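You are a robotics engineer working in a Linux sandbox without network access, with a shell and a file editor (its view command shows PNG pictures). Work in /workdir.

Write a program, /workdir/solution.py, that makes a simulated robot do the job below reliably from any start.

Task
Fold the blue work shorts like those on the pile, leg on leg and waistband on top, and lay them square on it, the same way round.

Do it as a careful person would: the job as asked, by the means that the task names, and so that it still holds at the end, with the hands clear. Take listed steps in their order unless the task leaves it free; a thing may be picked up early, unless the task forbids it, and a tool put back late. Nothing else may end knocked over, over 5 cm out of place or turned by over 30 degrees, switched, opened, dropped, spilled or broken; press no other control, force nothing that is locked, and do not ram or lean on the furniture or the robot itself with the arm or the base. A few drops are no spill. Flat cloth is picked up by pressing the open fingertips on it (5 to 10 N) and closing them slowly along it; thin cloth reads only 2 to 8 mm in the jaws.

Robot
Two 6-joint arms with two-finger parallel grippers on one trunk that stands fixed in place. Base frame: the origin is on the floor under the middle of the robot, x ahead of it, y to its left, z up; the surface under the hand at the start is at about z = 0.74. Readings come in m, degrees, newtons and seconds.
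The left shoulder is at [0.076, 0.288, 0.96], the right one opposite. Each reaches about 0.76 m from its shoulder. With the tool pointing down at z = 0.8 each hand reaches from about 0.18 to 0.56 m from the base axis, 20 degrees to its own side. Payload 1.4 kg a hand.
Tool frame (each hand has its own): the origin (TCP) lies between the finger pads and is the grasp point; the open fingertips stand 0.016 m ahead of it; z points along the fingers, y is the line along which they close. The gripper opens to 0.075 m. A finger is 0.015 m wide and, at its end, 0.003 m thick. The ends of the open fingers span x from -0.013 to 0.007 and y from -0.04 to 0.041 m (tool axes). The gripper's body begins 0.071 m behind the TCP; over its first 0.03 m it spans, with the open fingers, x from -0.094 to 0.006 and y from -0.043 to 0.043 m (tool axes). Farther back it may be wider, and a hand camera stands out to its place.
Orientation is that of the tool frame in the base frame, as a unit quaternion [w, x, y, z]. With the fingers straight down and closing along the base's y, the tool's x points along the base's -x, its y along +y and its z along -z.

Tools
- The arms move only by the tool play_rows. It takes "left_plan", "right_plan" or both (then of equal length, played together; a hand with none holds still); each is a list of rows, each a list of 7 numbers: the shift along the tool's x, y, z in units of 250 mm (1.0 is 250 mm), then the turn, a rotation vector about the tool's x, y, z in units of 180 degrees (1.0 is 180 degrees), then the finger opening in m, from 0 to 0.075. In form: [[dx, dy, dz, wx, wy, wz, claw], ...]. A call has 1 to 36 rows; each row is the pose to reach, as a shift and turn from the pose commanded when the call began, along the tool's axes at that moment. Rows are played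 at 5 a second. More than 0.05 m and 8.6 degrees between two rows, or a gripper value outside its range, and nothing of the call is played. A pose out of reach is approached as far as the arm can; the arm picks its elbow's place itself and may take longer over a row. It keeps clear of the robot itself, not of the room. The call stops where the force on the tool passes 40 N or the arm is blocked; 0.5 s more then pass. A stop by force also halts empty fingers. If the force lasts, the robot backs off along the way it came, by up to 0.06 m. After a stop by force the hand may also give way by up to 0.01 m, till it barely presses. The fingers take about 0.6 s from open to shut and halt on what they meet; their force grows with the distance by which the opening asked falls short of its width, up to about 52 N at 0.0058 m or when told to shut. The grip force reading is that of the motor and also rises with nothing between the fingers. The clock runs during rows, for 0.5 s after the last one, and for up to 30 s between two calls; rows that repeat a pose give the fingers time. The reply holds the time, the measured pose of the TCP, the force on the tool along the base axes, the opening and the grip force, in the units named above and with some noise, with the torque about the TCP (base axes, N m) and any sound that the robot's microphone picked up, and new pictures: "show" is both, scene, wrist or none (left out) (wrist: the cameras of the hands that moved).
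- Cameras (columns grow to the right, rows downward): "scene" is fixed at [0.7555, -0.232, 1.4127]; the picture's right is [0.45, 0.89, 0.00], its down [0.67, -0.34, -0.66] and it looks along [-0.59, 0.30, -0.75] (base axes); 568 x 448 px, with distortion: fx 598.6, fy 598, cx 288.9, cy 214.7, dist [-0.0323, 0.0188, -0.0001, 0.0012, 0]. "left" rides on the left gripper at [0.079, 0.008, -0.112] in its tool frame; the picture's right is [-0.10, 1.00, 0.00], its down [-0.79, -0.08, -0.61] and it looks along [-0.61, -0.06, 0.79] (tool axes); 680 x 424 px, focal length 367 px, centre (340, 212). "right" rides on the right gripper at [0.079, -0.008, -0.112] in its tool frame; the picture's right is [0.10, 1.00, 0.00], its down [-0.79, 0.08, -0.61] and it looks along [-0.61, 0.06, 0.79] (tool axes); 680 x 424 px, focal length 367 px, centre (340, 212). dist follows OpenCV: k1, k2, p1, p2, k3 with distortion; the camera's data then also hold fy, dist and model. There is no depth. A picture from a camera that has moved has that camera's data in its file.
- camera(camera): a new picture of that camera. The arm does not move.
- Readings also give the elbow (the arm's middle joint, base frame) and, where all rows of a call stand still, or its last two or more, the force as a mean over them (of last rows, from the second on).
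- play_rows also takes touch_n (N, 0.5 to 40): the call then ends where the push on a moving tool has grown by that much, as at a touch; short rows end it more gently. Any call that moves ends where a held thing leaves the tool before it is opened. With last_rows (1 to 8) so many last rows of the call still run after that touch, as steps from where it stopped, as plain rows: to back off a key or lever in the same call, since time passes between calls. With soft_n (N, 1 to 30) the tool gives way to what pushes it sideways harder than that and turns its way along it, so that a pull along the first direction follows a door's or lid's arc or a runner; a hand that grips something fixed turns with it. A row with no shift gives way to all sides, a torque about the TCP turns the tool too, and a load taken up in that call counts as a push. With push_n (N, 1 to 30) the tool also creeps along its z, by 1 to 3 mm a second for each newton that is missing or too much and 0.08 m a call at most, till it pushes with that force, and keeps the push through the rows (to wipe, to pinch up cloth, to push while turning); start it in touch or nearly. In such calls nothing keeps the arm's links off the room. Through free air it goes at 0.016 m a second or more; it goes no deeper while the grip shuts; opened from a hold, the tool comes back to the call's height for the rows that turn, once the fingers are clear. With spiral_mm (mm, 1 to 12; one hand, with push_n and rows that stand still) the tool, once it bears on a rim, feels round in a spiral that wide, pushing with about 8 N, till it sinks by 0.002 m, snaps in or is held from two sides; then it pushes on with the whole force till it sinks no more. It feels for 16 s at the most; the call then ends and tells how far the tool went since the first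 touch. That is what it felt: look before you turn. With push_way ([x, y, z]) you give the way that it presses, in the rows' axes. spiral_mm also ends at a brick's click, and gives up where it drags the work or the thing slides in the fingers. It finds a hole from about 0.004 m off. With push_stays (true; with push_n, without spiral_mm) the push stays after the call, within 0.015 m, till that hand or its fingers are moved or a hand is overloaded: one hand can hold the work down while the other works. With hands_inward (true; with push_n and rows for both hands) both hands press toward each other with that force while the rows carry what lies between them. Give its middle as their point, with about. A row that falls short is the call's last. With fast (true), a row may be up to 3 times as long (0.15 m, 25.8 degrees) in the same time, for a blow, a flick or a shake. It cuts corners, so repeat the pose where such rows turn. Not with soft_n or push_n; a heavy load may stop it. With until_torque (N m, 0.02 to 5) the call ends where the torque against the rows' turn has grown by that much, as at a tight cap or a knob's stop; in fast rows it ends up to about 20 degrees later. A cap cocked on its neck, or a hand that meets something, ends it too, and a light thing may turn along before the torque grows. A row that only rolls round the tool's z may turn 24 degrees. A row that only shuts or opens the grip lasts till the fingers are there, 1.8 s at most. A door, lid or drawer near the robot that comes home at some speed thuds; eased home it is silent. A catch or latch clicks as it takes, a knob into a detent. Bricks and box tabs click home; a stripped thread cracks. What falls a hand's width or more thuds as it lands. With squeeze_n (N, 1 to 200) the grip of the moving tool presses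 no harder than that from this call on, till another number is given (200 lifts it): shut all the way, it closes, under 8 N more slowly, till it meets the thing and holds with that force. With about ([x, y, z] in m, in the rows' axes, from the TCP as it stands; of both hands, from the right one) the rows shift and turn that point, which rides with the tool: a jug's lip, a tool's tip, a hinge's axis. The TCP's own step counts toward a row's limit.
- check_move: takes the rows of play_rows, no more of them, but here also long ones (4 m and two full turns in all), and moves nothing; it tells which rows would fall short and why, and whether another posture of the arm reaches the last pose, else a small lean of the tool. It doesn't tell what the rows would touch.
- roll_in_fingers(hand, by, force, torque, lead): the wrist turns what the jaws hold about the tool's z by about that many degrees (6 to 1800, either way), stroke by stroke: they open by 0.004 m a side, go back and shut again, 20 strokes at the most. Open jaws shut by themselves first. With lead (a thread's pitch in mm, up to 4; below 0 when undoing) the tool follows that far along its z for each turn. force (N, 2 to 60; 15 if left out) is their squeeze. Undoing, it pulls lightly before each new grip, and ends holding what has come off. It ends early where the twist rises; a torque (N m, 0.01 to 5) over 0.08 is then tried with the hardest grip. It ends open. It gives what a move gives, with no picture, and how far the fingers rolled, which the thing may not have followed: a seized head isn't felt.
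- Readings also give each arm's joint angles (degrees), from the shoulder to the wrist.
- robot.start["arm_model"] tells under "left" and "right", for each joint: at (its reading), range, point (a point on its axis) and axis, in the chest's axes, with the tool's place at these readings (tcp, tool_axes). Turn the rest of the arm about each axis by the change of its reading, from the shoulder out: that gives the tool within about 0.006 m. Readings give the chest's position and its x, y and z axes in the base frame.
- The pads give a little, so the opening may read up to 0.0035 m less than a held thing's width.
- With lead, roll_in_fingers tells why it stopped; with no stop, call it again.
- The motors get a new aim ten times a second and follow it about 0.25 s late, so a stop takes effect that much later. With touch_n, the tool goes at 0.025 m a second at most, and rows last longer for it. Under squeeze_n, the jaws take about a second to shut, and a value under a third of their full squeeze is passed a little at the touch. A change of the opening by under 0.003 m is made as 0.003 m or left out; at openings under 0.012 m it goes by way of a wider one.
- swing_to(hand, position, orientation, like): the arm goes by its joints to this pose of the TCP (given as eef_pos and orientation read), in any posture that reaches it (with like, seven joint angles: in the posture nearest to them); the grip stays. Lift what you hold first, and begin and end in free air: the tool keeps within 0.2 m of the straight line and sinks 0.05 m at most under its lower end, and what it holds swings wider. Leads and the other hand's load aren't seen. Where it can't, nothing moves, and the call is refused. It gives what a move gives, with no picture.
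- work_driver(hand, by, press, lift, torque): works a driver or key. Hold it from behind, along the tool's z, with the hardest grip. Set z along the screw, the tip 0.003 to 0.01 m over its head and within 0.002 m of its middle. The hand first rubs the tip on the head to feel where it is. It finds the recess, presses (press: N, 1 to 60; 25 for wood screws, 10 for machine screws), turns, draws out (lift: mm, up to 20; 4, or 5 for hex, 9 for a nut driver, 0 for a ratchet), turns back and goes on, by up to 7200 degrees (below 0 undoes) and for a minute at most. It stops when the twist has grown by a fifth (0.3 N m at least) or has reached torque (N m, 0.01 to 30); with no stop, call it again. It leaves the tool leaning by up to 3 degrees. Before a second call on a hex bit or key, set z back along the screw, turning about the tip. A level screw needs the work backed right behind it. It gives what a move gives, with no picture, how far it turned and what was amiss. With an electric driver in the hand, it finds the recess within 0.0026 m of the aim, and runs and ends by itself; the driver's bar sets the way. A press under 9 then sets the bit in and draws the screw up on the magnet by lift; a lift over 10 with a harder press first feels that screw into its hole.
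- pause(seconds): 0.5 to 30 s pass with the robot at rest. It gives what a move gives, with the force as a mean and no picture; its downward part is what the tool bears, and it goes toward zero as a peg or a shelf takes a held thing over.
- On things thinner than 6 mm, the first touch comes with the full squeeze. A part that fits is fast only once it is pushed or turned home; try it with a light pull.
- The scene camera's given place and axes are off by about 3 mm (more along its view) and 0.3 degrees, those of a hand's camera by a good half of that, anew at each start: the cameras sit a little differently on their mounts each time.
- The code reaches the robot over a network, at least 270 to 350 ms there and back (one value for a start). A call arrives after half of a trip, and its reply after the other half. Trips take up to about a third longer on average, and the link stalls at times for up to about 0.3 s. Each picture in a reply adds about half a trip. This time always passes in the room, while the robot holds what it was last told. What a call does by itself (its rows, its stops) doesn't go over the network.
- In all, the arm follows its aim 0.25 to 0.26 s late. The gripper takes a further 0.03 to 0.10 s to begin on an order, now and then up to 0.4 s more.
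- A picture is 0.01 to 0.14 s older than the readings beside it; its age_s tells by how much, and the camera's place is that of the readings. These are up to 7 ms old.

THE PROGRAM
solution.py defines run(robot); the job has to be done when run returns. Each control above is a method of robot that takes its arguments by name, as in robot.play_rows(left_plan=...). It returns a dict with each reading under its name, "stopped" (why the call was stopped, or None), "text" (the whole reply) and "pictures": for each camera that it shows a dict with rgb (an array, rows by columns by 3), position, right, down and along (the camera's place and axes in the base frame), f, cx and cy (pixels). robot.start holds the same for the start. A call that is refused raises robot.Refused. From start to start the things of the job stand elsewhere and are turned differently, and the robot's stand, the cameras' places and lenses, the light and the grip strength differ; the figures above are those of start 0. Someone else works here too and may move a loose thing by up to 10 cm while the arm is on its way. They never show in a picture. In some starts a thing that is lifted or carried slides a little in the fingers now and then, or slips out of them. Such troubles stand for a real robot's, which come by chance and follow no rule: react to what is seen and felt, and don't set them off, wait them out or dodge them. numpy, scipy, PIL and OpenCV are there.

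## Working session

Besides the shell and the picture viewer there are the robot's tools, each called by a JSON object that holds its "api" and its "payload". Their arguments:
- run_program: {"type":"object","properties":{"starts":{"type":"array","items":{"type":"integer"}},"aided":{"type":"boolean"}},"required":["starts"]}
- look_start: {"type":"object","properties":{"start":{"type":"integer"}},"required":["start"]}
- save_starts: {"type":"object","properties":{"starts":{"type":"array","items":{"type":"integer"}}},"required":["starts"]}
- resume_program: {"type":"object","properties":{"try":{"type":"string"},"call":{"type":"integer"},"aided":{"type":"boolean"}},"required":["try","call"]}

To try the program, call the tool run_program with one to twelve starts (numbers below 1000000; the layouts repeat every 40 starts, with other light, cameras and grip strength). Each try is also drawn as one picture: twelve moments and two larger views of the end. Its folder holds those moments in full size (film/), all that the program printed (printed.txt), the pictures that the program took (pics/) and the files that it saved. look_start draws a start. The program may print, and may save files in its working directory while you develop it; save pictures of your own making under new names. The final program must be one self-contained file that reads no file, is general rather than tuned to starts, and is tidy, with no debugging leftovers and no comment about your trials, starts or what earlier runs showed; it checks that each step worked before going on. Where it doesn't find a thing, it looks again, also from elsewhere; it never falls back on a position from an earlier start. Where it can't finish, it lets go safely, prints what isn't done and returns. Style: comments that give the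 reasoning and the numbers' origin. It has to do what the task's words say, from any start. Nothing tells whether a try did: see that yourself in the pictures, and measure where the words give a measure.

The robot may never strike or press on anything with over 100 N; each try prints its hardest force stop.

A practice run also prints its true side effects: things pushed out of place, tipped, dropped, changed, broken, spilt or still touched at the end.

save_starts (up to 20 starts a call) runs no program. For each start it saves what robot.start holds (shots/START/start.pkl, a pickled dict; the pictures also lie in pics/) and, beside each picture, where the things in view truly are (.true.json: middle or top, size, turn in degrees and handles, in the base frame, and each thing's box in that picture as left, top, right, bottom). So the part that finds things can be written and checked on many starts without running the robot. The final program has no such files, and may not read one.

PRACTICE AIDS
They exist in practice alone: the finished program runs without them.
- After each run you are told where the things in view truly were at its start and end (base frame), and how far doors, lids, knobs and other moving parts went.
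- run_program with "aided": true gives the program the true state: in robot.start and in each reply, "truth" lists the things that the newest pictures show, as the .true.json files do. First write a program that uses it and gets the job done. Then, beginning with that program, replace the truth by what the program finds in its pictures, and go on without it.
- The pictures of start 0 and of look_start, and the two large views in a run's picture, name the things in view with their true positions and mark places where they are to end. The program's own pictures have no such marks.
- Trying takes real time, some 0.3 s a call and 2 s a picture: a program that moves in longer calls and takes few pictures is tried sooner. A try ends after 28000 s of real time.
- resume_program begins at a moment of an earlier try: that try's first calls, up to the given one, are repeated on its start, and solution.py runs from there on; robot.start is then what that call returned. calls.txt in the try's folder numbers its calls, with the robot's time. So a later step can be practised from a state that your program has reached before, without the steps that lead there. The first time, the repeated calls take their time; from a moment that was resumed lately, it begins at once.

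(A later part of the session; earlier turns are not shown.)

```bash
cd /workdir; cat dev/lib2.py; cat dev/e6.py; cat dev/mk.sh
```

```text
import time, pickle
import numpy as np
import cv2
from scipy.spatial.transform import Rotation as Rot
from scipy.spatial import cKDTree
from scipy.ndimage import map_coordinates
HANDS=('left','right')
DOWN=np.diag([-1.,1,-1])
TZ=0.74
np.set_printoptions(precision=3,suppress=True,linewidth=200)
_LOG=[]
def log(*a):
    if not _LOG: _LOG.append(open('log.txt','w'))
    print(*a,file=_LOG[0],flush=True)
def A(*x): return np.array(x,float)
def rv(v): return cv2.Rodrigues(np.asarray(v,float))[0]
def rlog(R): return Rot.from_matrix(R).as_rotvec()
def Rz(a): return rv([0,0,np.radians(a)])
def lean(tilt,toward):
    a=np.radians(toward);return rv(np.radians(tilt)*A(np.sin(a),-np.cos(a),0))
def ori(yaw,tilt=0,toward=None): return lean(tilt,yaw if toward is None else toward)@Rz(yaw)@DOWN
def qmat(q): return Rot.from_quat([q[1],q[2],q[3],q[0]]).as_matrix()
class Arm:
    IDX=[0,1,3,4,5,6]
    def __init__(s,m,chest):
        i=s.IDX
        s.at=np.radians(m['at'])[i];s.rng=np.radians(m['range'])[i]
        s.pt=np.array(m['point'])[i]+chest;s.ax=np.array(m['axis'])[i];s.ax/=np.linalg.norm(s.ax,axis=1)[:,None]
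        s.tcp=np.array(m['tcp'])+chest;s.R=Rot.from_matrix(np.array(m['tool_axes']).T).as_matrix()
        s.x=np.zeros(12);s.H=None
        s.lo=s.rng[:,0]+np.radians(3);s.hi=s.rng[:,1]-np.radians(3);s.lo[2]=np.radians(35)
    def fk(s,q):
        R=np.eye(3);t=np.zeros(3);pts=[];axs=[]
        for i in range(6):
            pts.append(R@s.pt[i]+t);axs.append(R@s.ax[i])
            Ri=rv(s.ax[i]*(q[i]-s.at[i]));t=t+R@(s.pt[i]-Ri@s.pt[i]);R=R@Ri
        p=R@s.tcp+t;axs=np.array(axs)
        return p,R@s.R,np.vstack([axs.T,np.cross(axs,p-np.array(pts)).T])
    def ik(s,p,R,q=None):
        if q is None:
            d=p-s.pt[0];q=np.radians([0,25,90,55,90,0]);q[0]=np.arctan2(d[1],d[0])*s.ax[0][2]
        for _ in range(40):
            pp,RR,J=s.fk(q);e=np.r_[0.3*cv2.Rodrigues(R@RR.T)[0][:,0],p-pp]
            if np.linalg.norm(e)<3e-4: return q,True
            J[:3]*=0.3;dq=J.T@np.linalg.solve(J@J.T+1e-4*np.eye(6),e)
            n=np.clip(q+dq*min(1,0.5/np.abs(dq).max()),s.lo,s.hi)
            if np.abs(n-q).max()<1e-4: break
            q=n
        return q,False
    def err(s,q): return s.fk(q)[2]@s.x[:6]
    def reach(s,p,R,toward=None,most=90):
        d=p-s.pt[0];toward=np.degrees(np.arctan2(d[1],d[0])) if toward is None else toward
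        for t in np.arange(0,most+1,3):
            Q=lean(t,toward)@R
            if s.ik(p-Q@TIP,Q)[1]: return Q
        log('NO REACH',p);return lean(most,toward)@R
class Stop(Exception): pass
TIP=A(-0.003,0,0.016)
STIFF=A(80,80,80,11,11,11)
ZERO=np.zeros(3)
SIDE=dict(left=1,right=-1)
def low(R,o=0): return 0.01*abs(R[2,0])+o/2*abs(R[2,1])
def on(p,R,o,dz): return A(p[0],p[1],TZ+dz+low(R,o))
def shorts(b): return [t for t in b.last['truth'] if 'own_corners' in t][0]
class Bot:
    """goal[h]=(fingertip point, R, opening, force on the cloth), all true; cmd[h] is the robot's own commanded TCP pose"""
    def __init__(s,robot):
        s.r=robot;s.last=robot.start;s.t0=time.time();s.n=0;s.tag='start'
        s.arm={h:Arm(MODEL[h] if 'arm_model' not in s.last else s.last['arm_model'][h],A(0,0,0.96)) for h in HANDS}
        s.cmd={};s.goal={}
        for h in HANDS: s.sync(h,0.0 if s.last[h+'_grasp_force']>20 else min(float(s.last[h+'_finger_gap']),0.075))
    def sync(s,h,o=None):
        s.cmd[h]=s.read(h);s.goal[h]=(*s.true(h),s.goal[h][2] if o is None else o,ZERO)
    def read(s,h): return np.array(s.last[h+'_eef_pos']),qmat(s.last[h+'_orientation'])
    def q(s,h): return np.radians(s.last[h+'_joint angles'])[Arm.IDX]
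    def true(s,h):
        p,R=s.read(h);e=s.arm[h].err(s.q(h));R=rv(e[:3])@R;return p+e[3:]+R@TIP,R
    def gap(s,h): return s.last[h+'_finger_gap']
    def rep(s,tag,hands=HANDS):
        L=s.last;o=f"[{L['clock']:.1f}|{time.time()-s.t0:.0f}] {tag}"
        for h in hands:
            p,R=s.true(h);g=s.goal[h]
            o+=f" |{h[0]} {(p*1000).round().astype(int)} e{((p-g[0])*1000).round().astype(int)} r{np.degrees(np.linalg.norm(rlog(R@g[1].T))):.0f} F{np.round(L[h+'_wrist_force']).astype(int)} g{s.gap(h)*1000:.1f} q{np.degrees(s.q(h)).round().astype(int)}"
        log(' '.join(o.split()))
        for t in L.get('truth',[]):
            if 'own_corners' in t and t['lies_open']<1:
                f=lambda c:' '.join(f'{v*1000:.0f}' for v in c);c=t['own_corners']
                log(f"     T HR({f(c[0])}) HL({f(c[1])}) WL({f(c[2])}) WR({f(c[3])}) N({f(t['neck'])}) top {t['top_z']} open {t['lies_open']}")
    def rows(s,h,poses):
        p0,R0=s.cmd[h]
        return [list(map(float,np.r_[R0.T@(p-p0)/0.25,rlog(R0.T@R)/np.pi,c])) for p,R,c in poses]
    def toread(s,h,goals):
        q=s.q(h);out=[];arm=s.arm[h]
        for p,R,c,F in goals:
            p=p-R@TIP;q,_=arm.ik(p,R,q);J=arm.fk(q)[2]
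            e=J@(J.T@np.r_[np.cross(R@TIP,F),F]/STIFF-arm.x[:6]);out.append((p+e[3:],rv(e[:3])@R,c))
        return out
    def play(s,paths,**kw):
        cmd={h:s.toread(h,v) for h,v in paths.items()}
        n=len(next(iter(paths.values())));show=kw.pop('show',None)
        for i in range(0,n,36):
            part={h:v[i:i+36] for h,v in cmd.items()}
            if show and i+36>=n: kw['show']=show
            s.last=s.r.play_rows(**{h+'_plan':s.rows(h,v) for h,v in part.items()},**kw);s.keep(s.last)
            for h,v in part.items(): s.cmd[h]=v[-1][:2];s.goal[h]=paths[h][i+len(v)-1]
            short=[l for l in s.last['text'].split('\n') if 'out of reach' in l]
            if s.last['stopped'] or short:
                log('STOP',(s.last['stopped'] or '')[:90],short)
                for h in part: s.sync(h)
                return False
        return True
    def keep(s,r):
        for c,p in r.get('pictures',{}).items():
            p['read']={k:v for k,v in s.last.items() if k not in('pictures','text','arm_model')};p['cam']=c
            p['x']={h:s.arm[h].x.copy() for h in HANDS};p['true']=s.fixed(c,p)
            pickle.dump(p,open(f's{s.n:03d}_{s.tag}_{c[0]}.pkl','wb'));s.n+=1
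    def fixed(s,h,pic):
        out={k:v for k,v in pic.items() if k not in('read','x')}
        if h=='scene': return out
        y=s.lever(h,pic)@s.arm[h].x;Q=rv(y[:3]);p=s.read(h)[0]
        out['position']=p+Q@(pic['position']-p)+y[3:]
        for k in ('right','down','along'): out[k]=Q@pic[k]
        return out
    def path(s,ways,step=0.04,turn=7.5,hold=0):
        out={h:[] for h in ways};cur={h:s.goal[h] for h in ways}
        for k in range(len(next(iter(ways.values())))):
            nxt={}
            for h in ways:
                w=list(ways[h][k])+[None]*4
                nxt[h]=tuple(cur[h][i] if w[i] is None else w[i] for i in range(4))
            n=1
            for h in ways:
                a,b=cur[h],nxt[h];t=np.linalg.norm(rlog(a[1].T@b[1]));f=np.linalg.norm(b[3]-a[3])
                n=max(n,int(np.ceil(max((np.linalg.norm(b[0]-a[0])+0.016*t+0.004*f)/step,(np.degrees(t)+0.8*f)/turn))))
            for h in ways:
                a,b=cur[h],nxt[h];w=rlog(a[1].T@b[1])
                for i in range(1,n+1):
                    t=i/n;out[h].append((a[0]+(b[0]-a[0])*t,a[1]@rv(w*t),a[2]+(b[2]-a[2])*t,a[3]+(b[3]-a[3])*t))
            cur=nxt
        for h in ways: out[h]+=[out[h][-1]]*hold
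        return out
    def go(s,tag='go',step=0.04,turn=7.5,hold=0,left=None,right=None,must=False,**kw):
        ways={h:(w if isinstance(w,list) else [w]) for h,w in (('left',left),('right',right)) if w is not None}
        s.tag=tag;ok=s.play(s.path(ways,step,turn,hold),**kw);s.rep(tag,list(ways))
        if must and not ok: raise Stop(tag)
        return ok
    def snap(s,*cams):
        out=[]
        for c in cams:
            r=s.r.camera(camera=c);s.keep(r);out.append(r['pictures'][c])
        return out
    def lever(s,h,pic):
        p,R=s.read(h);B=np.zeros((6,12));B[:,:6]=s.arm[h].fk(s.q(h))[2]
        B[:3,6:9]=R;B[3:,6:9]=np.cross(R.T,p-pic['position']).T;B[3:,9:]=R
        return B
    def view(s,h,pic): return dict(hand=h,pic=pic,rays=rays(pic,edges(pic['rgb'])[::4]),tcp=s.read(h)[0],B=s.lever(h,pic))
    def free(s,tag='',**ways):
        P=s.path({h:(w if isinstance(w,list) else [w]) for h,w in ways.items()},0.1,30)
        t=s.r.check_move(**{h+'_plan':s.rows(h,s.toread(h,v)) for h,v in P.items()})['text'];log('check',tag,t[:150].replace('\n',' '));return 'short' not in t
    def pinch(s,force=8,n=6,thick=0.003,lift=0.03,**T):
        F=A(0,0,-force);W={}
        for h,(p,R,o,d) in T.items():
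            W[h]=[(on(p,R,o,0.025),R,o,ZERO),(on(p,R,o,thick),),(None,None,None,F),()]
        s.go('press',step=0.02,must=True,**W)
        s.go('pinch',must=True,**{h:[(on(p+d*k,R,o*(1-k),thick),R,o*(1-k)) for k in np.arange(1,n+1)/n]+[()] for h,(p,R,o,d) in T.items()})
        s.go('lift',step=0.02,show='wrist',must=True,**{h:[(None,None,None,ZERO),(s.goal[h][0]+A(0,0,lift),)] for h in T})
def edges(rgb):
    im=cv2.GaussianBlur(rgb.astype(np.float32),(0,0),0.8)
    t=(im[...,2]-im[...,0])/(im[...,2]+im[...,0]+8)
    blue=(t>0.13).astype(np.uint8)
    e=np.argwhere((blue>0)&(cv2.erode(blue,np.ones((3,3)))==0)).astype(float)
    if not len(e): return np.zeros((0,2))
    s=cv2.GaussianBlur(blue.astype(np.float32),(0,0),2);gy,gx=np.gradient(s)
    ii=e.astype(int);n=-np.c_[gy[ii[:,0],ii[:,1]],gx[ii[:,0],ii[:,1]]];n/=np.linalg.norm(n,axis=1)[:,None]+1e-9
    k=np.arange(-5,5.1,0.5);S=e[:,None]+k[None,:,None]*n[:,None]
    g=lambda a: map_coordinates(a,[S[...,0],S[...,1]],order=1,mode='nearest')
    T=g(t);Rr=g(im[...,0]);D=g(im[...,0]-0.8*im[...,2])
    ok=(T[:,0]>0.15)&(T[:,-1]<-0.0)&(Rr[:,-1]>80)&(Rr[:,-1]>1.6*Rr[:,0])
    mid=(D[:,2]+D[:,-3])/2;j=np.argmax(D>mid[:,None],1).clip(1);a=np.arange(len(j))
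    f=k[j-1]+0.5*(mid-D[a,j-1])/(D[a,j]-D[a,j-1]+1e-9)
    ok&=np.abs(f)<3
    return (e+f[:,None]*n)[ok][:,::-1]
def rays(p,E):
    xy=np.c_[(E[:,0]-p['cx'])/p['f'],(E[:,1]-p['cy'])/p.get('fy',p['f'])]
    if 'dist' in p and len(E): xy=cv2.undistortPoints(xy[:,None],np.eye(3),np.asarray(p['dist']))[:,0]
    return np.c_[xy,np.ones(len(E))]@np.array([p['right'],p['down'],p['along']])
def densify(P,step=0.001):
    Q=np.vstack([P,P[:1]]);s=np.r_[0,np.cumsum(np.linalg.norm(np.diff(Q[:,:2],axis=0),axis=1))];t=np.arange(0,s[-1],step)
    D=np.stack([np.interp(t,s,Q[:,k]) for k in range(P.shape[1])],1)
    tg=np.roll(D[:,:2],-2,0)-np.roll(D[:,:2],2,0);tg/=np.linalg.norm(tg,axis=1)[:,None]
    return D,np.c_[tg[:,1],-tg[:,0]]
def calibrate(b,V,o,ang):
    D,nrm=densify(PATTERN);tree=cKDTree(D[:,:2]);M=Rz(ang)[:2,:2].T
    sig=np.r_[[0.015,0.015,0.015,0.03,0.025,0.04],[0.003]*3,[0.002]*3]
    for h in HANDS:
        W=[v for v in V if v['hand']==h];n=12+6*len(W);x=np.zeros(n);S=np.r_[sig,np.tile([0.003]*3+[0.0012]*3,len(W))]
        for sc in (0.03,0.02,0.015,0.01,0.006,0.004,0.002,0.0015,0.0012,0.0012):
            H=np.diag(1/S**2);g=x/S**2;med=[]
            for a,v in enumerate(W):
                B=np.zeros((6,n));B[:,:12]=v['B'];B[:,12+6*a:18+6*a]=np.eye(6);y=B@x
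                Q=rv(y[:3]);pos=v['tcp']+Q@(v['pic']['position']-v['tcp'])+y[3:];r=v['rays']@Q.T;z=TZ+0.004
                for _ in range(2):
                    P=pos+r*((z-pos[2])/r[:,2])[:,None];U=(P[:,:2]-o[:2])@M.T;d,i=tree.query(U);z=TZ+D[i,2]
                e=np.sum((U-D[i,:2])*nrm[i],1);N=nrm[i]@M;N=np.c_[N,-np.sum(N*r[:,:2],1)/r[:,2]]
                s=np.linalg.norm(P-pos,axis=1)/367*np.linalg.norm(N,axis=1)+0.0005
                w=1/(1+(d/(sc+s))**2)**2/(s+sc/2)**2/4
                J=np.c_[np.cross(P-v['tcp']-y[3:],N),N]@B;H+=J.T@(J*w[:,None]);g+=J.T@(w*e);med.append((d<0.002).mean())
            x-=np.linalg.solve(H,g)
        b.arm[h].x=x[:12];log('cal',h,np.degrees(x[:9]),x[9:12]*1000,np.array(med))
def frame(truth):
    t=[t for t in truth if 'own_corners' in t][0]
    c=np.array(t['own_corners']);o=(c[2]+c[3])/2;v=c[2]-c[3];v[2]=0;v/=np.linalg.norm(v);u=np.array([v[1],-v[0],0]);o[2]=TZ
    return (lambda a,b,z=0: o+a*u+b*v+A(0,0,z)),np.degrees(np.arctan2(u[1],u[0]))
def survey(b):
    G,ang=frame(b.last['truth']);V=[b.view(h,b.last['pictures'][h]) for h in HANDS];y0=G(0.25,0)[1]
    for x,y,z,yaw,tilt in [(0.22,0.22,1.0,0,-8),(0.42,0.28,0.97,-75,0),(0.50,0.22,0.88,-10,8)]:
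        b.go('survey',left=(A(x,y+y0/2,z-0.016),ori(yaw,tilt),0.075),right=(A(x,-y+y0/2,z-0.016),ori(-yaw,tilt),0.075),hold=1,show='wrist',step=0.047,turn=8.2)
        V+=[b.view(h,b.last['pictures'][h]) for h in HANDS]
    calibrate(b,V,G(0,0),ang)
    for h in HANDS: b.goal[h]=(*b.true(h),*b.goal[h][2:])
    return G,ang
def which(robot):
    p=robot.start['pictures']['scene']['position']
    return min(CAMS,key=lambda k:np.linalg.norm(p-CAMS[k]))
def Gat(o,ang): 
    Q=Rz(ang);return lambda u,v,z=0: A(o[0],o[1],TZ+z)+Q@A(u,v,0)
def azim(b,h,p): d=p-b.arm[h].pt[0];return np.degrees(np.arctan2(d[1],d[0]))
def slide(b,G,ang,o,ang2,pts,f=3,op=0.05,tag='slide'):
    n=4;W={h:[] for h in HANDS};o0=G(0,0);mid=np.mean(pts,0);c0=G(*mid);c1=Gat(o,ang2)(*mid)
    for k in np.arange(n+1)/n:
        Q=Rz(ang+(ang2-ang)*k)
        for h,uv in zip(HANDS,pts):
            p=c0+(c1-c0)*k+Q@A(*(uv-mid),0);a=azim(b,h,p)
            W[h].append((p,b.arm[h].reach(p+A(0,0,0.03),ori(a))))
    F=A(0,0,-f)
    b.go('overS',must=True,**{h:[(on(*w[0],op,0.06),w[0][1],op)] for h,w in W.items()})
    P={}
    for h,w in W.items():
        d=w[-1][0]-w[0][0];d/=np.linalg.norm(d)
        P[h]=[(on(*w[0],op,0.02),),(on(*w[0],op,0.004),),(None,None,None,F)]+[(on(p,R,op,0.004),R,op,F+0.3*f*d) for p,R in w]+[(None,None,None,F),(None,None,None,ZERO),(on(*w[-1],op,0.05),)]
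    b.go(tag,step=0.025,must=True,**P);return Gat(o,ang2),ang2
PARK=dict(left=(A(0.3,0.42,0.95),ori(-75,3),0.075),right=(A(0.3,-0.42,0.95),ori(75,3),0.075))
def fold_corner(b,G,ang,inset=0.02,op=0.04,hgt=0.7,over=0.025):
    h='left' if G(0,0)[1]>-0.04 else 'right';other='left' if h=='right' else 'right';arm=b.arm[h]
    R=ori(ang,-20);p=G(0.022,0.196-inset)
    b.go('over',**{h:(on(p,R,op,0.05),R,op),other:PARK[other]},must=True)
    b.pinch(**{h:(p,R,op,G(0,-op/2)-G(0,0))})
    r=0.196-inset-op/2-0.005
    W=[G(0.022,r*np.cos(a)-over*a/np.pi,0.014+hgt*r*np.sin(a)) for a in np.radians([30,60,90,120,150,180])]
    b.go('fold',step=0.03,**{h:[(p,arm.reach(p,R,-90)) for p in W]},must=True)
    p=b.goal[h][0];v=G(0,1)-G(0,0);R=arm.reach(p-0.05*v+A(0,0,0.05),R,-90)
    b.go('rel',step=0.025,must=True,**{h:[(p-0.012*v,None,0.03),(),(p-0.05*v+A(0,0,0.004),R),(p-0.05*v+A(0,0,0.07),)]})
def fold_hem(b,G,ang,hgt=0.9,op=0.04,u=0.455):
    c=np.array(shorts(b)['own_corners']);d=c[1]-c[2];a=np.degrees(np.arctan2(d[1],d[0]))-13.6
    p=c[1]+Rz(a)@A(u-0.48,-0.018,0);R=ori(a+4,35);arm=b.arm['left']
    b.go('overH',left=[(A(0.3,0.3,0.88),ori(20,10)),(on(p,R,op,0.05),R,op)],must=True)
    b.pinch(left=(p,R,op,Rz(a)@A(0,-op/2,0)),thick=0.002)
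    s=b.goal['left'][0].copy();e=G(u,-0.29,0.014);s[2]=e[2];m=(s+e)/2;r=np.linalg.norm(e-s)/2;W=[]
    for k in np.arange(1,7)/6:
        p=m+(s-m)*np.cos(k*np.pi)+A(0,0,hgt*r*np.sin(k*np.pi));W.append((p,arm.reach(p,ori(a+4+(ang-8-a)*k,35))))
    b.go('hem',step=0.035,left=W,must=True)
    v=G(0,1)-G(0,0);R=arm.reach(e-0.04*v+A(0,0,0.03),ori(ang-4,35))
    b.go('relH',step=0.025,must=True,left=[(e-0.012*v,None,0.03),(),(e-0.04*v+A(0,0,0.004),R),(e-0.04*v+A(-0.01,0,0.07),)])
def look(b,tag,x=0.36,y=0.0):
    b.go(tag,left=(A(x,y+0.28,0.95),ori(-70,3),0.075),right=(A(x,y-0.3,0.95),ori(70,3),0.075),show='both')
def scoop(b,h,e,a,tilt=50,op=0.04,depth=0.03,f=2.5,back=0.025,side=-90):
    R=ori(a+side,tilt,a);u=Rz(a)@A(1,0,0);n=R[:,1]*np.sign(R[2,1]);e=A(e[0],e[1],TZ)
    P=lambda d,o,z=0: e+d*u+n*(o/2+0.003)+A(0,0,z)
    F=A(0,0,-f)
    b.go('overC',must=True,**{h:[(P(-back,op,0.12),R,op),(P(-back,op,0.02),)]},show='wrist')
    b.go('scoop',step=0.012,must=True,show='wrist',**{h:[(P(-back,op),),(None,None,None,F),(None,None,None,F+0.6*f*u),(P(depth,op),),(None,None,None,F)]})
    b.go('shut',step=0.012,must=True,**{h:[(P(depth,op*k),R,op*k) for k in (0.75,0.5,0.25,0)]+[(),(None,None,None,ZERO),(P(depth,0,0.04),)]},show='wrist')
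def band(b):
    t=shorts(b);c=np.array(t['own_corners']);n=np.array(t['neck']);v=n-c[3];v[2]=0;v/=np.linalg.norm(v);a=np.degrees(np.arctan2(-v[0],v[1]))+2
    return Gat(n,a),a
def pile(b):
    t=b.pile;return Gat(t['centre'],t['yaw']+90),t['yaw']+90
def zfold(b,a,gv):
    P,ap=pile(b);arm=b.arm['right'];p=b.goal['right'][0];u=Rz(a)@A(1,0,0);O=lambda a,t: ori(a-90,t,a)
    b.go('up',right=[(p+0.04*u+A(0,0,0.12),O(a,45)),(p+0.06*u+A(0,0,0.30),O(a,60)),(p+0.03*u+A(-0.0,-0.03,0.50),O(a-10,80))],show='both',hold=2,must=True);b.snap('left')
    v=0.167-gv;z=0.034
    b.go('hang',right=(P(0.06,v,z+0.49),O(ap,80)),left=(A(0.42,0.12,1.02),ori(-90,30)),hold=5,show='both',must=True)
    def W(L): return [(P(u,v,z+zz),arm.reach(P(u,v,z+zz),O(ap,t),ap)) for u,zz,t in L]
    b.go('lay',step=0.03,right=W([(0.06,0.455,75),(-0.02,0.365,55),(-0.135,0.245,20)]),left=(A(0.42,0.0,0.98),ori(-90,15)),show='both',must=True)
    b.go('fold2',step=0.03,right=W([(-0.05,0.2,10),(0.06,0.1,0),(0.115,0.025,0)]),show='both',must=True);b.snap('left')
    R=W([(0.16,0.06,0)])[0][1]
    b.go('rel2',step=0.02,right=[(P(0.127,v,z+0.025),None,0.03),(),(P(0.16,v,z+0.03),R),(P(0.15,v,z+0.1),)],must=True)
    b.go('end',right=(P(-0.08,0,0.24),ori(ap-10,0),0.075),show='both');b.snap('left')
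def run(robot):
    k=which(robot);b=Bot(robot);G,ang=survey(b)
    b.pile={0:dict(centre=[0.446,-0.565],yaw=-101),3:dict(centre=[0.398,-0.614],yaw=-81),5:dict(centre=[0.382,-0.572],yaw=-75),7:dict(centre=[0.412,-0.501],yaw=-89),
      11:dict(centre=[0.333,-0.494],yaw=-89),13:dict(centre=[0.4,-0.506],yaw=-89),6:dict(centre=[0.388,-0.521],yaw=-95),2:dict(centre=[0.376,-0.523],yaw=-94),9:dict(centre=[0.402,-0.512],yaw=-90)}[k]
    hem,gv,hold,S={0:(0,0.125,1,dict()),3:(0,0.10,0,dict()),5:(0,0.125,1,dict(tilt=58)),6:(0,0.11,1,dict(tilt=42)),9:(0,0.125,0,dict(tilt=55,depth=0.045)),
       7:(dict(),0.125,1,dict()),11:(dict(hgt=0.6),0.10,0,dict(tilt=55)),13:(dict(u=0.44,hgt=1.0),0.125,1,dict(tilt=55,f=4)),2:(dict(hgt=0.75),0.11,1,dict(depth=0.04))}[k]
    try:
        if hem!=0: slide(b,G,ang,(0.205,0.25),0,[(0.27,0.19),(0.24,-0.2)]);G,ang=frame(b.last['truth']);log('at',G(0,0),ang)
        fold_corner(b,G,ang)
        if hem!=0: fold_hem(b,G,ang,**hem)
        look(b,'half',0.38,G(0,-0.05)[1]*0.6)
        slide(b,G,ang,(0.28,0.06),45,[(0.3,0.08),(0.14,-0.17)] if hem==0 else [(0.34,-0.07),(0.1,-0.16)],op=0.04,tag='turn')
        G,a=band(b);log('band',G(0,0),a);look(b,'turned',0.36,0.1)
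        R=ori(-30,15,a-150);p=G(0.13,-0.06)
        if hold: b.go('hold',left=[(on(p,R,0.02,0.06),R,0.02),(on(p,R,0.02,0.005),),(None,None,None,A(0,0,-5))],must=True)
        scoop(b,'right',G(0.005,-gv),a,**S)
        if hold: b.go('unhold',left=[(None,None,None,ZERO),(on(p,R,0.02,0.1)+A(0,0.04,0),),(A(0.42,0.45,1.0),ori(-95,25),0.075)])
        zfold(b,a,gv)
    except Stop as e: log('stopped',e)
#!/bin/bash
cd /workdir/dev; cat lib2.py pattern.txt consts.txt "$@" > ../solution.py; python3 -m py_compile ../solution.py && date
```

{"api": "run_program", "payload": {"starts": [0,3,5,6,9,7,11,13,2], "aided": true}}

```text
start 0: the program ran to its end; ended at 51 s after 16 calls; force stops 1, the hardest at 40 N; side effects: work shorts is still touched; picture: runs/009_start0/film.png
truly, at the start (base frame, m): blue work shorts middle [0.476, -0.05, 0.743], its own corners (two of the hem, then the upper outer ends) [[0.735, -0.35, 0.746], [0.691, 0.283, 0.746], [0.221, 0.131, 0.747], [0.249, -0.261, 0.751]], the middle of its top edge [0.235, -0.067, 0.742], 100% lying open; folded blue shorts middle [0.446, -0.565, 0.764], turned -101.0 degrees; folded blue shorts middle [0.431, -0.554, 0.748], turned -104.0 degrees
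truly, at the end (base frame, m): blue work shorts middle [0.488, 0.084, 0.746], its own corners (two of the hem, then the upper outer ends) [[0.755, -0.15, 0.745], [0.284, 0.357, 0.744], [0.414, -0.086, 0.767], [0.391, -0.087, 0.749]], the middle of its top edge [0.299, 0.063, 0.758], 68% lying open

start 3: the program ran to its end; ended at 48 s after 15 calls; force stops 1, the hardest at 46 N; side effects: none; picture: runs/009_start3/film.png
truly, at the start (base frame, m): blue work shorts middle [0.426, -0.1, 0.743], its own corners (two of the hem, then the upper outer ends) [[0.685, -0.4, 0.746], [0.641, 0.233, 0.746], [0.171, 0.081, 0.747], [0.199, -0.311, 0.751]], the middle of its top edge [0.185, -0.117, 0.742], 100% lying open; folded blue shorts middle [0.398, -0.614, 0.764], turned -81.0 degrees; folded blue shorts middle [0.381, -0.613, 0.748], turned -84.0 degrees
truly, at the end (base frame, m): blue work shorts middle [0.487, 0.099, 0.746], its own corners (two of the hem, then the upper outer ends) [[0.809, -0.078, 0.745], [0.269, 0.368, 0.744], [0.403, -0.077, 0.771], [0.399, -0.094, 0.749]], the middle of its top edge [0.291, 0.056, 0.755], 71% lying open

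start 5: the program ran to its end; ended at 52 s after 16 calls; force stops 1, the hardest at 40 N; side effects: work shorts is still touched; picture: runs/009_start5/film.png
truly, at the start (base frame, m): blue work shorts middle [0.426, -0.05, 0.743], its own corners (two of the hem, then the upper outer ends) [[0.685, -0.35, 0.746], [0.641, 0.283, 0.746], [0.171, 0.131, 0.747], [0.199, -0.261, 0.751]], the middle of its top edge [0.185, -0.067, 0.742], 100% lying open; folded blue shorts middle [0.382, -0.572, 0.764], turned -75.0 degrees; folded blue shorts middle [0.363, -0.568, 0.748], turned -77.0 degrees
truly, at the end (base frame, m): blue work shorts middle [0.477, 0.093, 0.747], its own corners (two of the hem, then the upper outer ends) [[0.732, -0.147, 0.745], [0.276, 0.374, 0.743], [0.418, -0.076, 0.769], [0.399, -0.086, 0.748]], the middle of its top edge [0.289, 0.056, 0.756], 66% lying open

start 6: the program ran to its end; ended at 51 s after 16 calls; force stops 1, the hardest at 50 N; side effects: work shorts is still touched; picture: runs/009_start6/film.png
truly, at the start (base frame, m): blue work shorts middle [0.426, 0.0, 0.743], its own corners (two of the hem, then the upper outer ends) [[0.685, -0.3, 0.746], [0.641, 0.333, 0.746], [0.171, 0.181, 0.747], [0.199, -0.211, 0.751]], the middle of its top edge [0.185, -0.017, 0.742], 100% lying open; folded blue shorts middle [0.388, -0.521, 0.764], turned -95.0 degrees; folded blue shorts middle [0.369, -0.514, 0.748], turned -98.0 degrees
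truly, at the end (base frame, m): blue work shorts middle [0.483, 0.088, 0.747], its own corners (two of the hem, then the upper outer ends) [[0.73, -0.163, 0.745], [0.284, 0.355, 0.743], [0.413, -0.073, 0.772], [0.397, -0.079, 0.748]], the middle of its top edge [0.297, 0.069, 0.758], 66% lying open

start 9: the program ran to its end; ended at 47 s after 15 calls; force stops 1, the hardest at 40 N; side effects: none; picture: runs/009_start9/film.png
truly, at the start (base frame, m): blue work shorts middle [0.426, 0.0, 0.743], its own corners (two of the hem, then the upper outer ends) [[0.685, -0.3, 0.746], [0.641, 0.333, 0.746], [0.171, 0.181, 0.747], [0.199, -0.211, 0.751]], the middle of its top edge [0.185, -0.017, 0.742], 100% lying open; folded blue shorts middle [0.402, -0.512, 0.764], turned -90.0 degrees; folded blue shorts middle [0.382, -0.513, 0.748], turned -93.0 degrees
truly, at the end (base frame, m): blue work shorts middle [0.483, 0.091, 0.747], its own corners (two of the hem, then the upper outer ends) [[0.774, -0.124, 0.745], [0.256, 0.343, 0.744], [0.415, -0.074, 0.771], [0.404, -0.086, 0.748]], the middle of its top edge [0.297, 0.063, 0.756], 69% lying open

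start 7: the program ran to its end; ended at 52 s after 17 calls; force stops 0; side effects: work shorts is still touched; picture: runs/009_start7/film.png
truly, at the start (base frame, m): blue work shorts middle [0.426, 0.0, 0.743], its own corners (two of the hem, then the upper outer ends) [[0.685, -0.3, 0.746], [0.641, 0.333, 0.746], [0.171, 0.181, 0.747], [0.199, -0.211, 0.751]], the middle of its top edge [0.185, -0.017, 0.742], 100% lying open; folded blue shorts middle [0.412, -0.501, 0.764], turned -89.0 degrees; folded blue shorts middle [0.392, -0.504, 0.748], turned -91.0 degrees
truly, at the end (base frame, m): blue work shorts middle [0.429, 0.061, 0.746], its own corners (two of the hem, then the upper outer ends) [[0.694, -0.186, 0.743], [0.393, 0.381, 0.743], [0.245, -0.063, 0.768], [0.221, -0.058, 0.748]], the middle of its top edge [0.224, 0.114, 0.762], 72% lying open; folded blue shorts middle [0.412, -0.501, 0.764], turned -89.0 degrees; folded blue shorts middle [0.392, -0.504, 0.748], turned -91.0 degrees

start 11: the program ran to its end; ended at 49 s after 16 calls; force stops 0; side effects: work shorts is still touched; picture: runs/009_start11/film.png
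truly, at the start (base frame, m): blue work shorts middle [0.426, 0.05, 0.743], its own corners (two of the hem, then the upper outer ends) [[0.685, -0.25, 0.746], [0.641, 0.383, 0.746], [0.171, 0.231, 0.747], [0.199, -0.161, 0.751]], the middle of its top edge [0.185, 0.033, 0.742], 100% lying open; folded blue shorts middle [0.333, -0.494, 0.764], turned -89.0 degrees; folded blue shorts middle [0.313, -0.497, 0.748], turned -92.0 degrees
truly, at the end (base frame, m): blue work shorts middle [0.516, -0.017, 0.755], its own corners (two of the hem, then the upper outer ends) [[0.651, -0.206, 0.744], [0.7, -0.074, 0.891], [0.324, -0.118, 0.757], [0.283, -0.088, 0.748]], the middle of its top edge [0.281, 0.068, 0.767], 46% lying open; folded blue shorts middle [0.333, -0.494, 0.764], turned -89.0 degrees; folded blue shorts middle [0.313, -0.497, 0.748], turned -92.0 degrees

start 13: the program ran to its end; ended at 48 s after 16 calls; force stops 0; side effects: work shorts is still touched; picture: runs/009_start13/film.png
truly, at the start (base frame, m): blue work shorts middle [0.426, 0.0, 0.743], its own corners (two of the hem, then the upper outer ends) [[0.685, -0.3, 0.746], [0.641, 0.333, 0.746], [0.171, 0.181, 0.747], [0.199, -0.211, 0.751]], the middle of its top edge [0.185, -0.017, 0.742], 100% lying open; folded blue shorts middle [0.4, -0.506, 0.764], turned -89.0 degrees; folded blue shorts middle [0.38, -0.509, 0.748], turned -92.0 degrees
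truly, at the end (base frame, m): blue work shorts middle [0.427, 0.041, 0.751], its own corners (two of the hem, then the upper outer ends) [[0.64, -0.143, 0.748], [0.445, 0.328, 0.742], [0.305, -0.122, 0.77], [0.294, -0.135, 0.748]], the middle of its top edge [0.193, 0.026, 0.751], 53% lying open; folded blue shorts middle [0.4, -0.506, 0.764], turned -89.0 degrees; folded blue shorts middle [0.38, -0.509, 0.748], turned -92.0 degrees

start 2: the program ran to its end; ended at 52 s after 17 calls; force stops 0; side effects: work shorts is still touched; picture: runs/009_start2/film.png
truly, at the start (base frame, m): blue work shorts middle [0.426, 0.0, 0.743], its own corners (two of the hem, then the upper outer ends) [[0.685, -0.3, 0.746], [0.641, 0.333, 0.746], [0.171, 0.181, 0.747], [0.199, -0.211, 0.751]], the middle of its top edge [0.185, -0.017, 0.742], 100% lying open; folded blue shorts middle [0.376, -0.523, 0.764], turned -94.0 degrees; folded blue shorts middle [0.356, -0.518, 0.748], turned -97.0 degrees
truly, at the end (base frame, m): blue work shorts middle [0.517, -0.018, 0.747], its own corners (two of the hem, then the upper outer ends) [[0.69, -0.212, 0.742], [0.785, -0.134, 0.755], [0.314, -0.111, 0.753], [0.27, -0.069, 0.749]], the middle of its top edge [0.28, 0.08, 0.768], 52% lying open; folded blue shorts middle [0.376, -0.523, 0.764], turned -94.0 degrees; folded blue shorts middle [0.356, -0.518, 0.748], turned -97.0 degrees
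```

```bash
cd /workdir/runs; for s in 0 3 7 11 13 2; do echo "== $s"; tail -n 9 009_start$s/log.txt | cut -c1-260; done; ls 009_start0 009_start2
```

```text
== 0
     T HR(755 -150 745) HL(284 357 744) WL(414 -85 767) WR(391 -87 749) N(299 63 758) top 0.779 open 0.68
[43.1|238] hold |l [441 87 743] e[ 1 2 -5] r1 F[4 0 2] g20.3 q[23 58 69 52 74 -6]
     T HR(755 -150 745) HL(284 357 744) WL(414 -86 767) WR(391 -87 749) N(299 63 759) top 0.779 open 0.68
[48.1|307] overC |r [363 -43 779] e[0 1 1] r0 F[-1 1 2] g39.5 q[ 35 29 153 -53 91 92]
     T HR(755 -150 745) HL(284 357 744) WL(414 -86 767) WR(391 -87 749) N(299 63 759) top 0.778 open 0.68
STOP stopped in row 8 (right hand): the force on the tool passed its limit at 40 N (the reading []
[50.5|332] scoop |r [362 -45 758] e[0 0 0] r0 F[-1 0 -1] g39.5 q[ 34 35 152 -56 90 92]
     T HR(755 -150 745) HL(284 357 744) WL(414 -86 767) WR(391 -87 749) N(299 63 758) top 0.778 open 0.68
stopped scoop
== 3
band [0.291 0.056 0.74 ] 37.753887254436755
[40.2|205] turned |l [361 379 947] e[ 1 -1 -3] r0 F[4 1 1] g74.8 q[ -9 8 99 70 85 -82] |r [ 360 -198 950] e[0 2 0] r0 F[2 1 1] g75.0 q[ 23 13 92 72 88 -47]
     T HR(809 -78 745) HL(269 368 744) WL(403 -77 771) WR(399 -94 749) N(291 56 755) top 0.778 open 0.71
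[45.5|210] overC |r [348 -24 783] e[0 2 5] r0 F[ 0 -1 2] g39.7 q[ 38 28 153 -51 90 90]
     T HR(809 -78 745) HL(269 368 744) WL(403 -77 771) WR(399 -94 749) N(291 56 755) top 0.778 open 0.71
STOP stopped in row 8 (right hand): the force on the tool passed its limit at 46 N (the reading []
[48.0|213] scoop |r [347 -26 758] e[0 0 0] r0 F[ 0 1 -1] g39.7 q[ 36 34 152 -54 87 90]
     T HR(809 -78 745) HL(269 368 744) WL(403 -77 771) WR(399 -94 749) N(291 56 755) top 0.778 open 0.71
stopped scoop
== 7
[42.3|249] lift |l [415 358 775] e[-1 2 -3] r1 F[ 0 1 -2] g0.0 q[ 0 24 127 13 118 55]
     T HR(606 -154 744) HL(395 401 742) WL(233 -46 770) WR(217 -45 748) N(198 127 761) top 0.778 open 0.64
[48.3|257] hem |l [ 701 -103 799] e[13 -9 45] r5 F[ 2 -2 4] g0.0 q[ 35 86 34 -11 109 29]
     T HR(632 -154 743) HL(395 401 742) WL(233 -45 770) WR(217 -45 748) N(198 127 761) top 0.776 open 0.66
NO REACH [ 0.692 -0.134  0.784]
STOP stopped in row 7 (left hand): the arm was blocked; the commanded pose is now the measured  ["left hand out of reach, approached as far as the arm can: row 6 (row 6: the arm can't take that pose from this posture; short by 0.006 m and 5.0 degrees)"]
[51.8|280] relH |l [ 704 -124 870] e[0 0 0] r0 F[1 0 0] g30.1 q[ 36 103 16 -44 111 31]
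     T HR(694 -186 743) HL(393 381 743) WL(245 -63 768) WR(221 -58 748) N(224 114 762) top 0.769 open 0.72
stopped relH
== 11
[40.0|234] pinch |l [401 355 744] e[-13 3 -3] r3 F[-3 1 9] g1.8 q[ 2 28 128 9 122 55]
     T HR(570 -161 744) HL(398 374 754) WL(247 -54 770) WR(231 -60 748) N(204 123 755) top 0.781 open 0.62
[41.6|251] lift |l [412 354 775] e[-2 3 -3] r1 F[ 2 -1 -2] g1.8 q[ 2 23 127 13 122 55]
     T HR(570 -161 744) HL(417 374 783) WL(247 -52 770) WR(231 -60 748) N(204 123 755) top 0.788 open 0.61
NO REACH [ 0.699 -0.101  0.754]
STOP stopped in row 26 (left hand): the arm was blocked; the commanded pose is now the measured ["left hand out of reach, approached as far as the arm can: row 25 (row 25: the arm can't take that pose from this posture; short by 0.003 m and 2.0 degrees)"]
[48.4|317] hem |l [697 -92 884] e[0 0 0] r0 F[-1 0 -1] g1.8 q[ 37 107 15 -60 116 30]
     T HR(651 -206 744) HL(699 -74 892) WL(324 -118 757) WR(283 -88 748) N(281 68 767) top 0.897 open 0.46
stopped hem
== 13
[40.7|231] pinch |l [451 277 744] e[-11 4 -3] r3 F[-2 2 8] g0.0 q[ 14 38 109 24 123 70]
     T HR(625 -135 746) HL(443 327 742) WL(305 -122 770) WR(294 -135 748) N(193 26 751) top 0.786 open 0.51
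[42.4|244] lift |l [461 275 774] e[-2 2 -4] r1 F[ 1 -1 0] g0.0 q[ 14 34 108 27 124 70]
     T HR(625 -135 746) HL(445 328 742) WL(305 -122 770) WR(294 -135 748) N(193 26 751) top 0.787 open 0.51
NO REACH [ 0.744 -0.08   0.754]
STOP  ["left hand out of reach, approached as far as the arm can: row 22 (row 22: the arm can't take that pose from this posture; short by 0.003 m and 1.0 degrees)"]
[48.3|255] hem |l [739 -66 848] e[0 0 0] r0 F[0 0 4] g0.0 q[ 34 103 16 -40 120 39]
     T HR(640 -143 748) HL(445 328 742) WL(305 -122 770) WR(294 -135 748) N(193 26 751) top 0.785 open 0.53
stopped hem
== 2
[42.6|253] lift |l [412 360 774] e[-1 2 -4] r1 F[-1 0 -1] g2.9 q[ 1 24 126 14 121 58]
     T HR(586 -159 744) HL(416 381 775) WL(249 -51 771) WR(231 -57 748) N(203 127 755) top 0.789 open 0.62
[48.8|307] hem |l [ 717 -105 833] e[19 -9 79] r9 F[-8 5 11] g2.6 q[ 35 88 35 -29 113 31]
     T HR(658 -199 742) HL(730 -92 842) WL(294 -77 758) WR(261 -59 748) N(267 115 763) top 0.848 open 0.49
NO REACH [ 0.702 -0.135  0.784]
STOP stopped in row 5 (left hand): the arm was blocked; the commanded pose is now the measured  ['left hand out of reach, approached as far as the arm can: row 4 (row 4: the arm is stretched; short by 0.004 m and 4.0 degrees)']
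[51.4|328] relH |l [ 715 -118 870] e[0 0 0] r0 F[ 1 -2 0] g29.6 q[ 36 100 19 -41 113 32]
     T HR(690 -212 742) HL(785 -134 755) WL(314 -111 753) WR(270 -69 749) N(280 80 767) top 0.769 open 0.52
stopped relH
009_start0:
calls.txt
film
film.png
log.txt
pics
printed.txt
s000_survey_r.pkl
s001_survey_l.pkl
s002_survey_r.pkl
s003_survey_l.pkl
s004_survey_r.pkl
s005_survey_l.pkl
s006_lift_r.pkl
s007_half_s.pkl
s008_half_r.pkl
s009_half_l.pkl
s010_turned_s.pkl
s011_turned_r.pkl
s012_turned_l.pkl
s013_overC_r.pkl
s014_scoop_r.pkl
solution.py

009_start2:
calls.txt
film
film.png
log.txt
pics
printed.txt
s000_survey_r.pkl
s001_survey_l.pkl
s002_survey_r.pkl
s003_survey_l.pkl
s004_survey_r.pkl
s005_survey_l.pkl
s006_lift_l.pkl
s007_lift_l.pkl
solution.py
```

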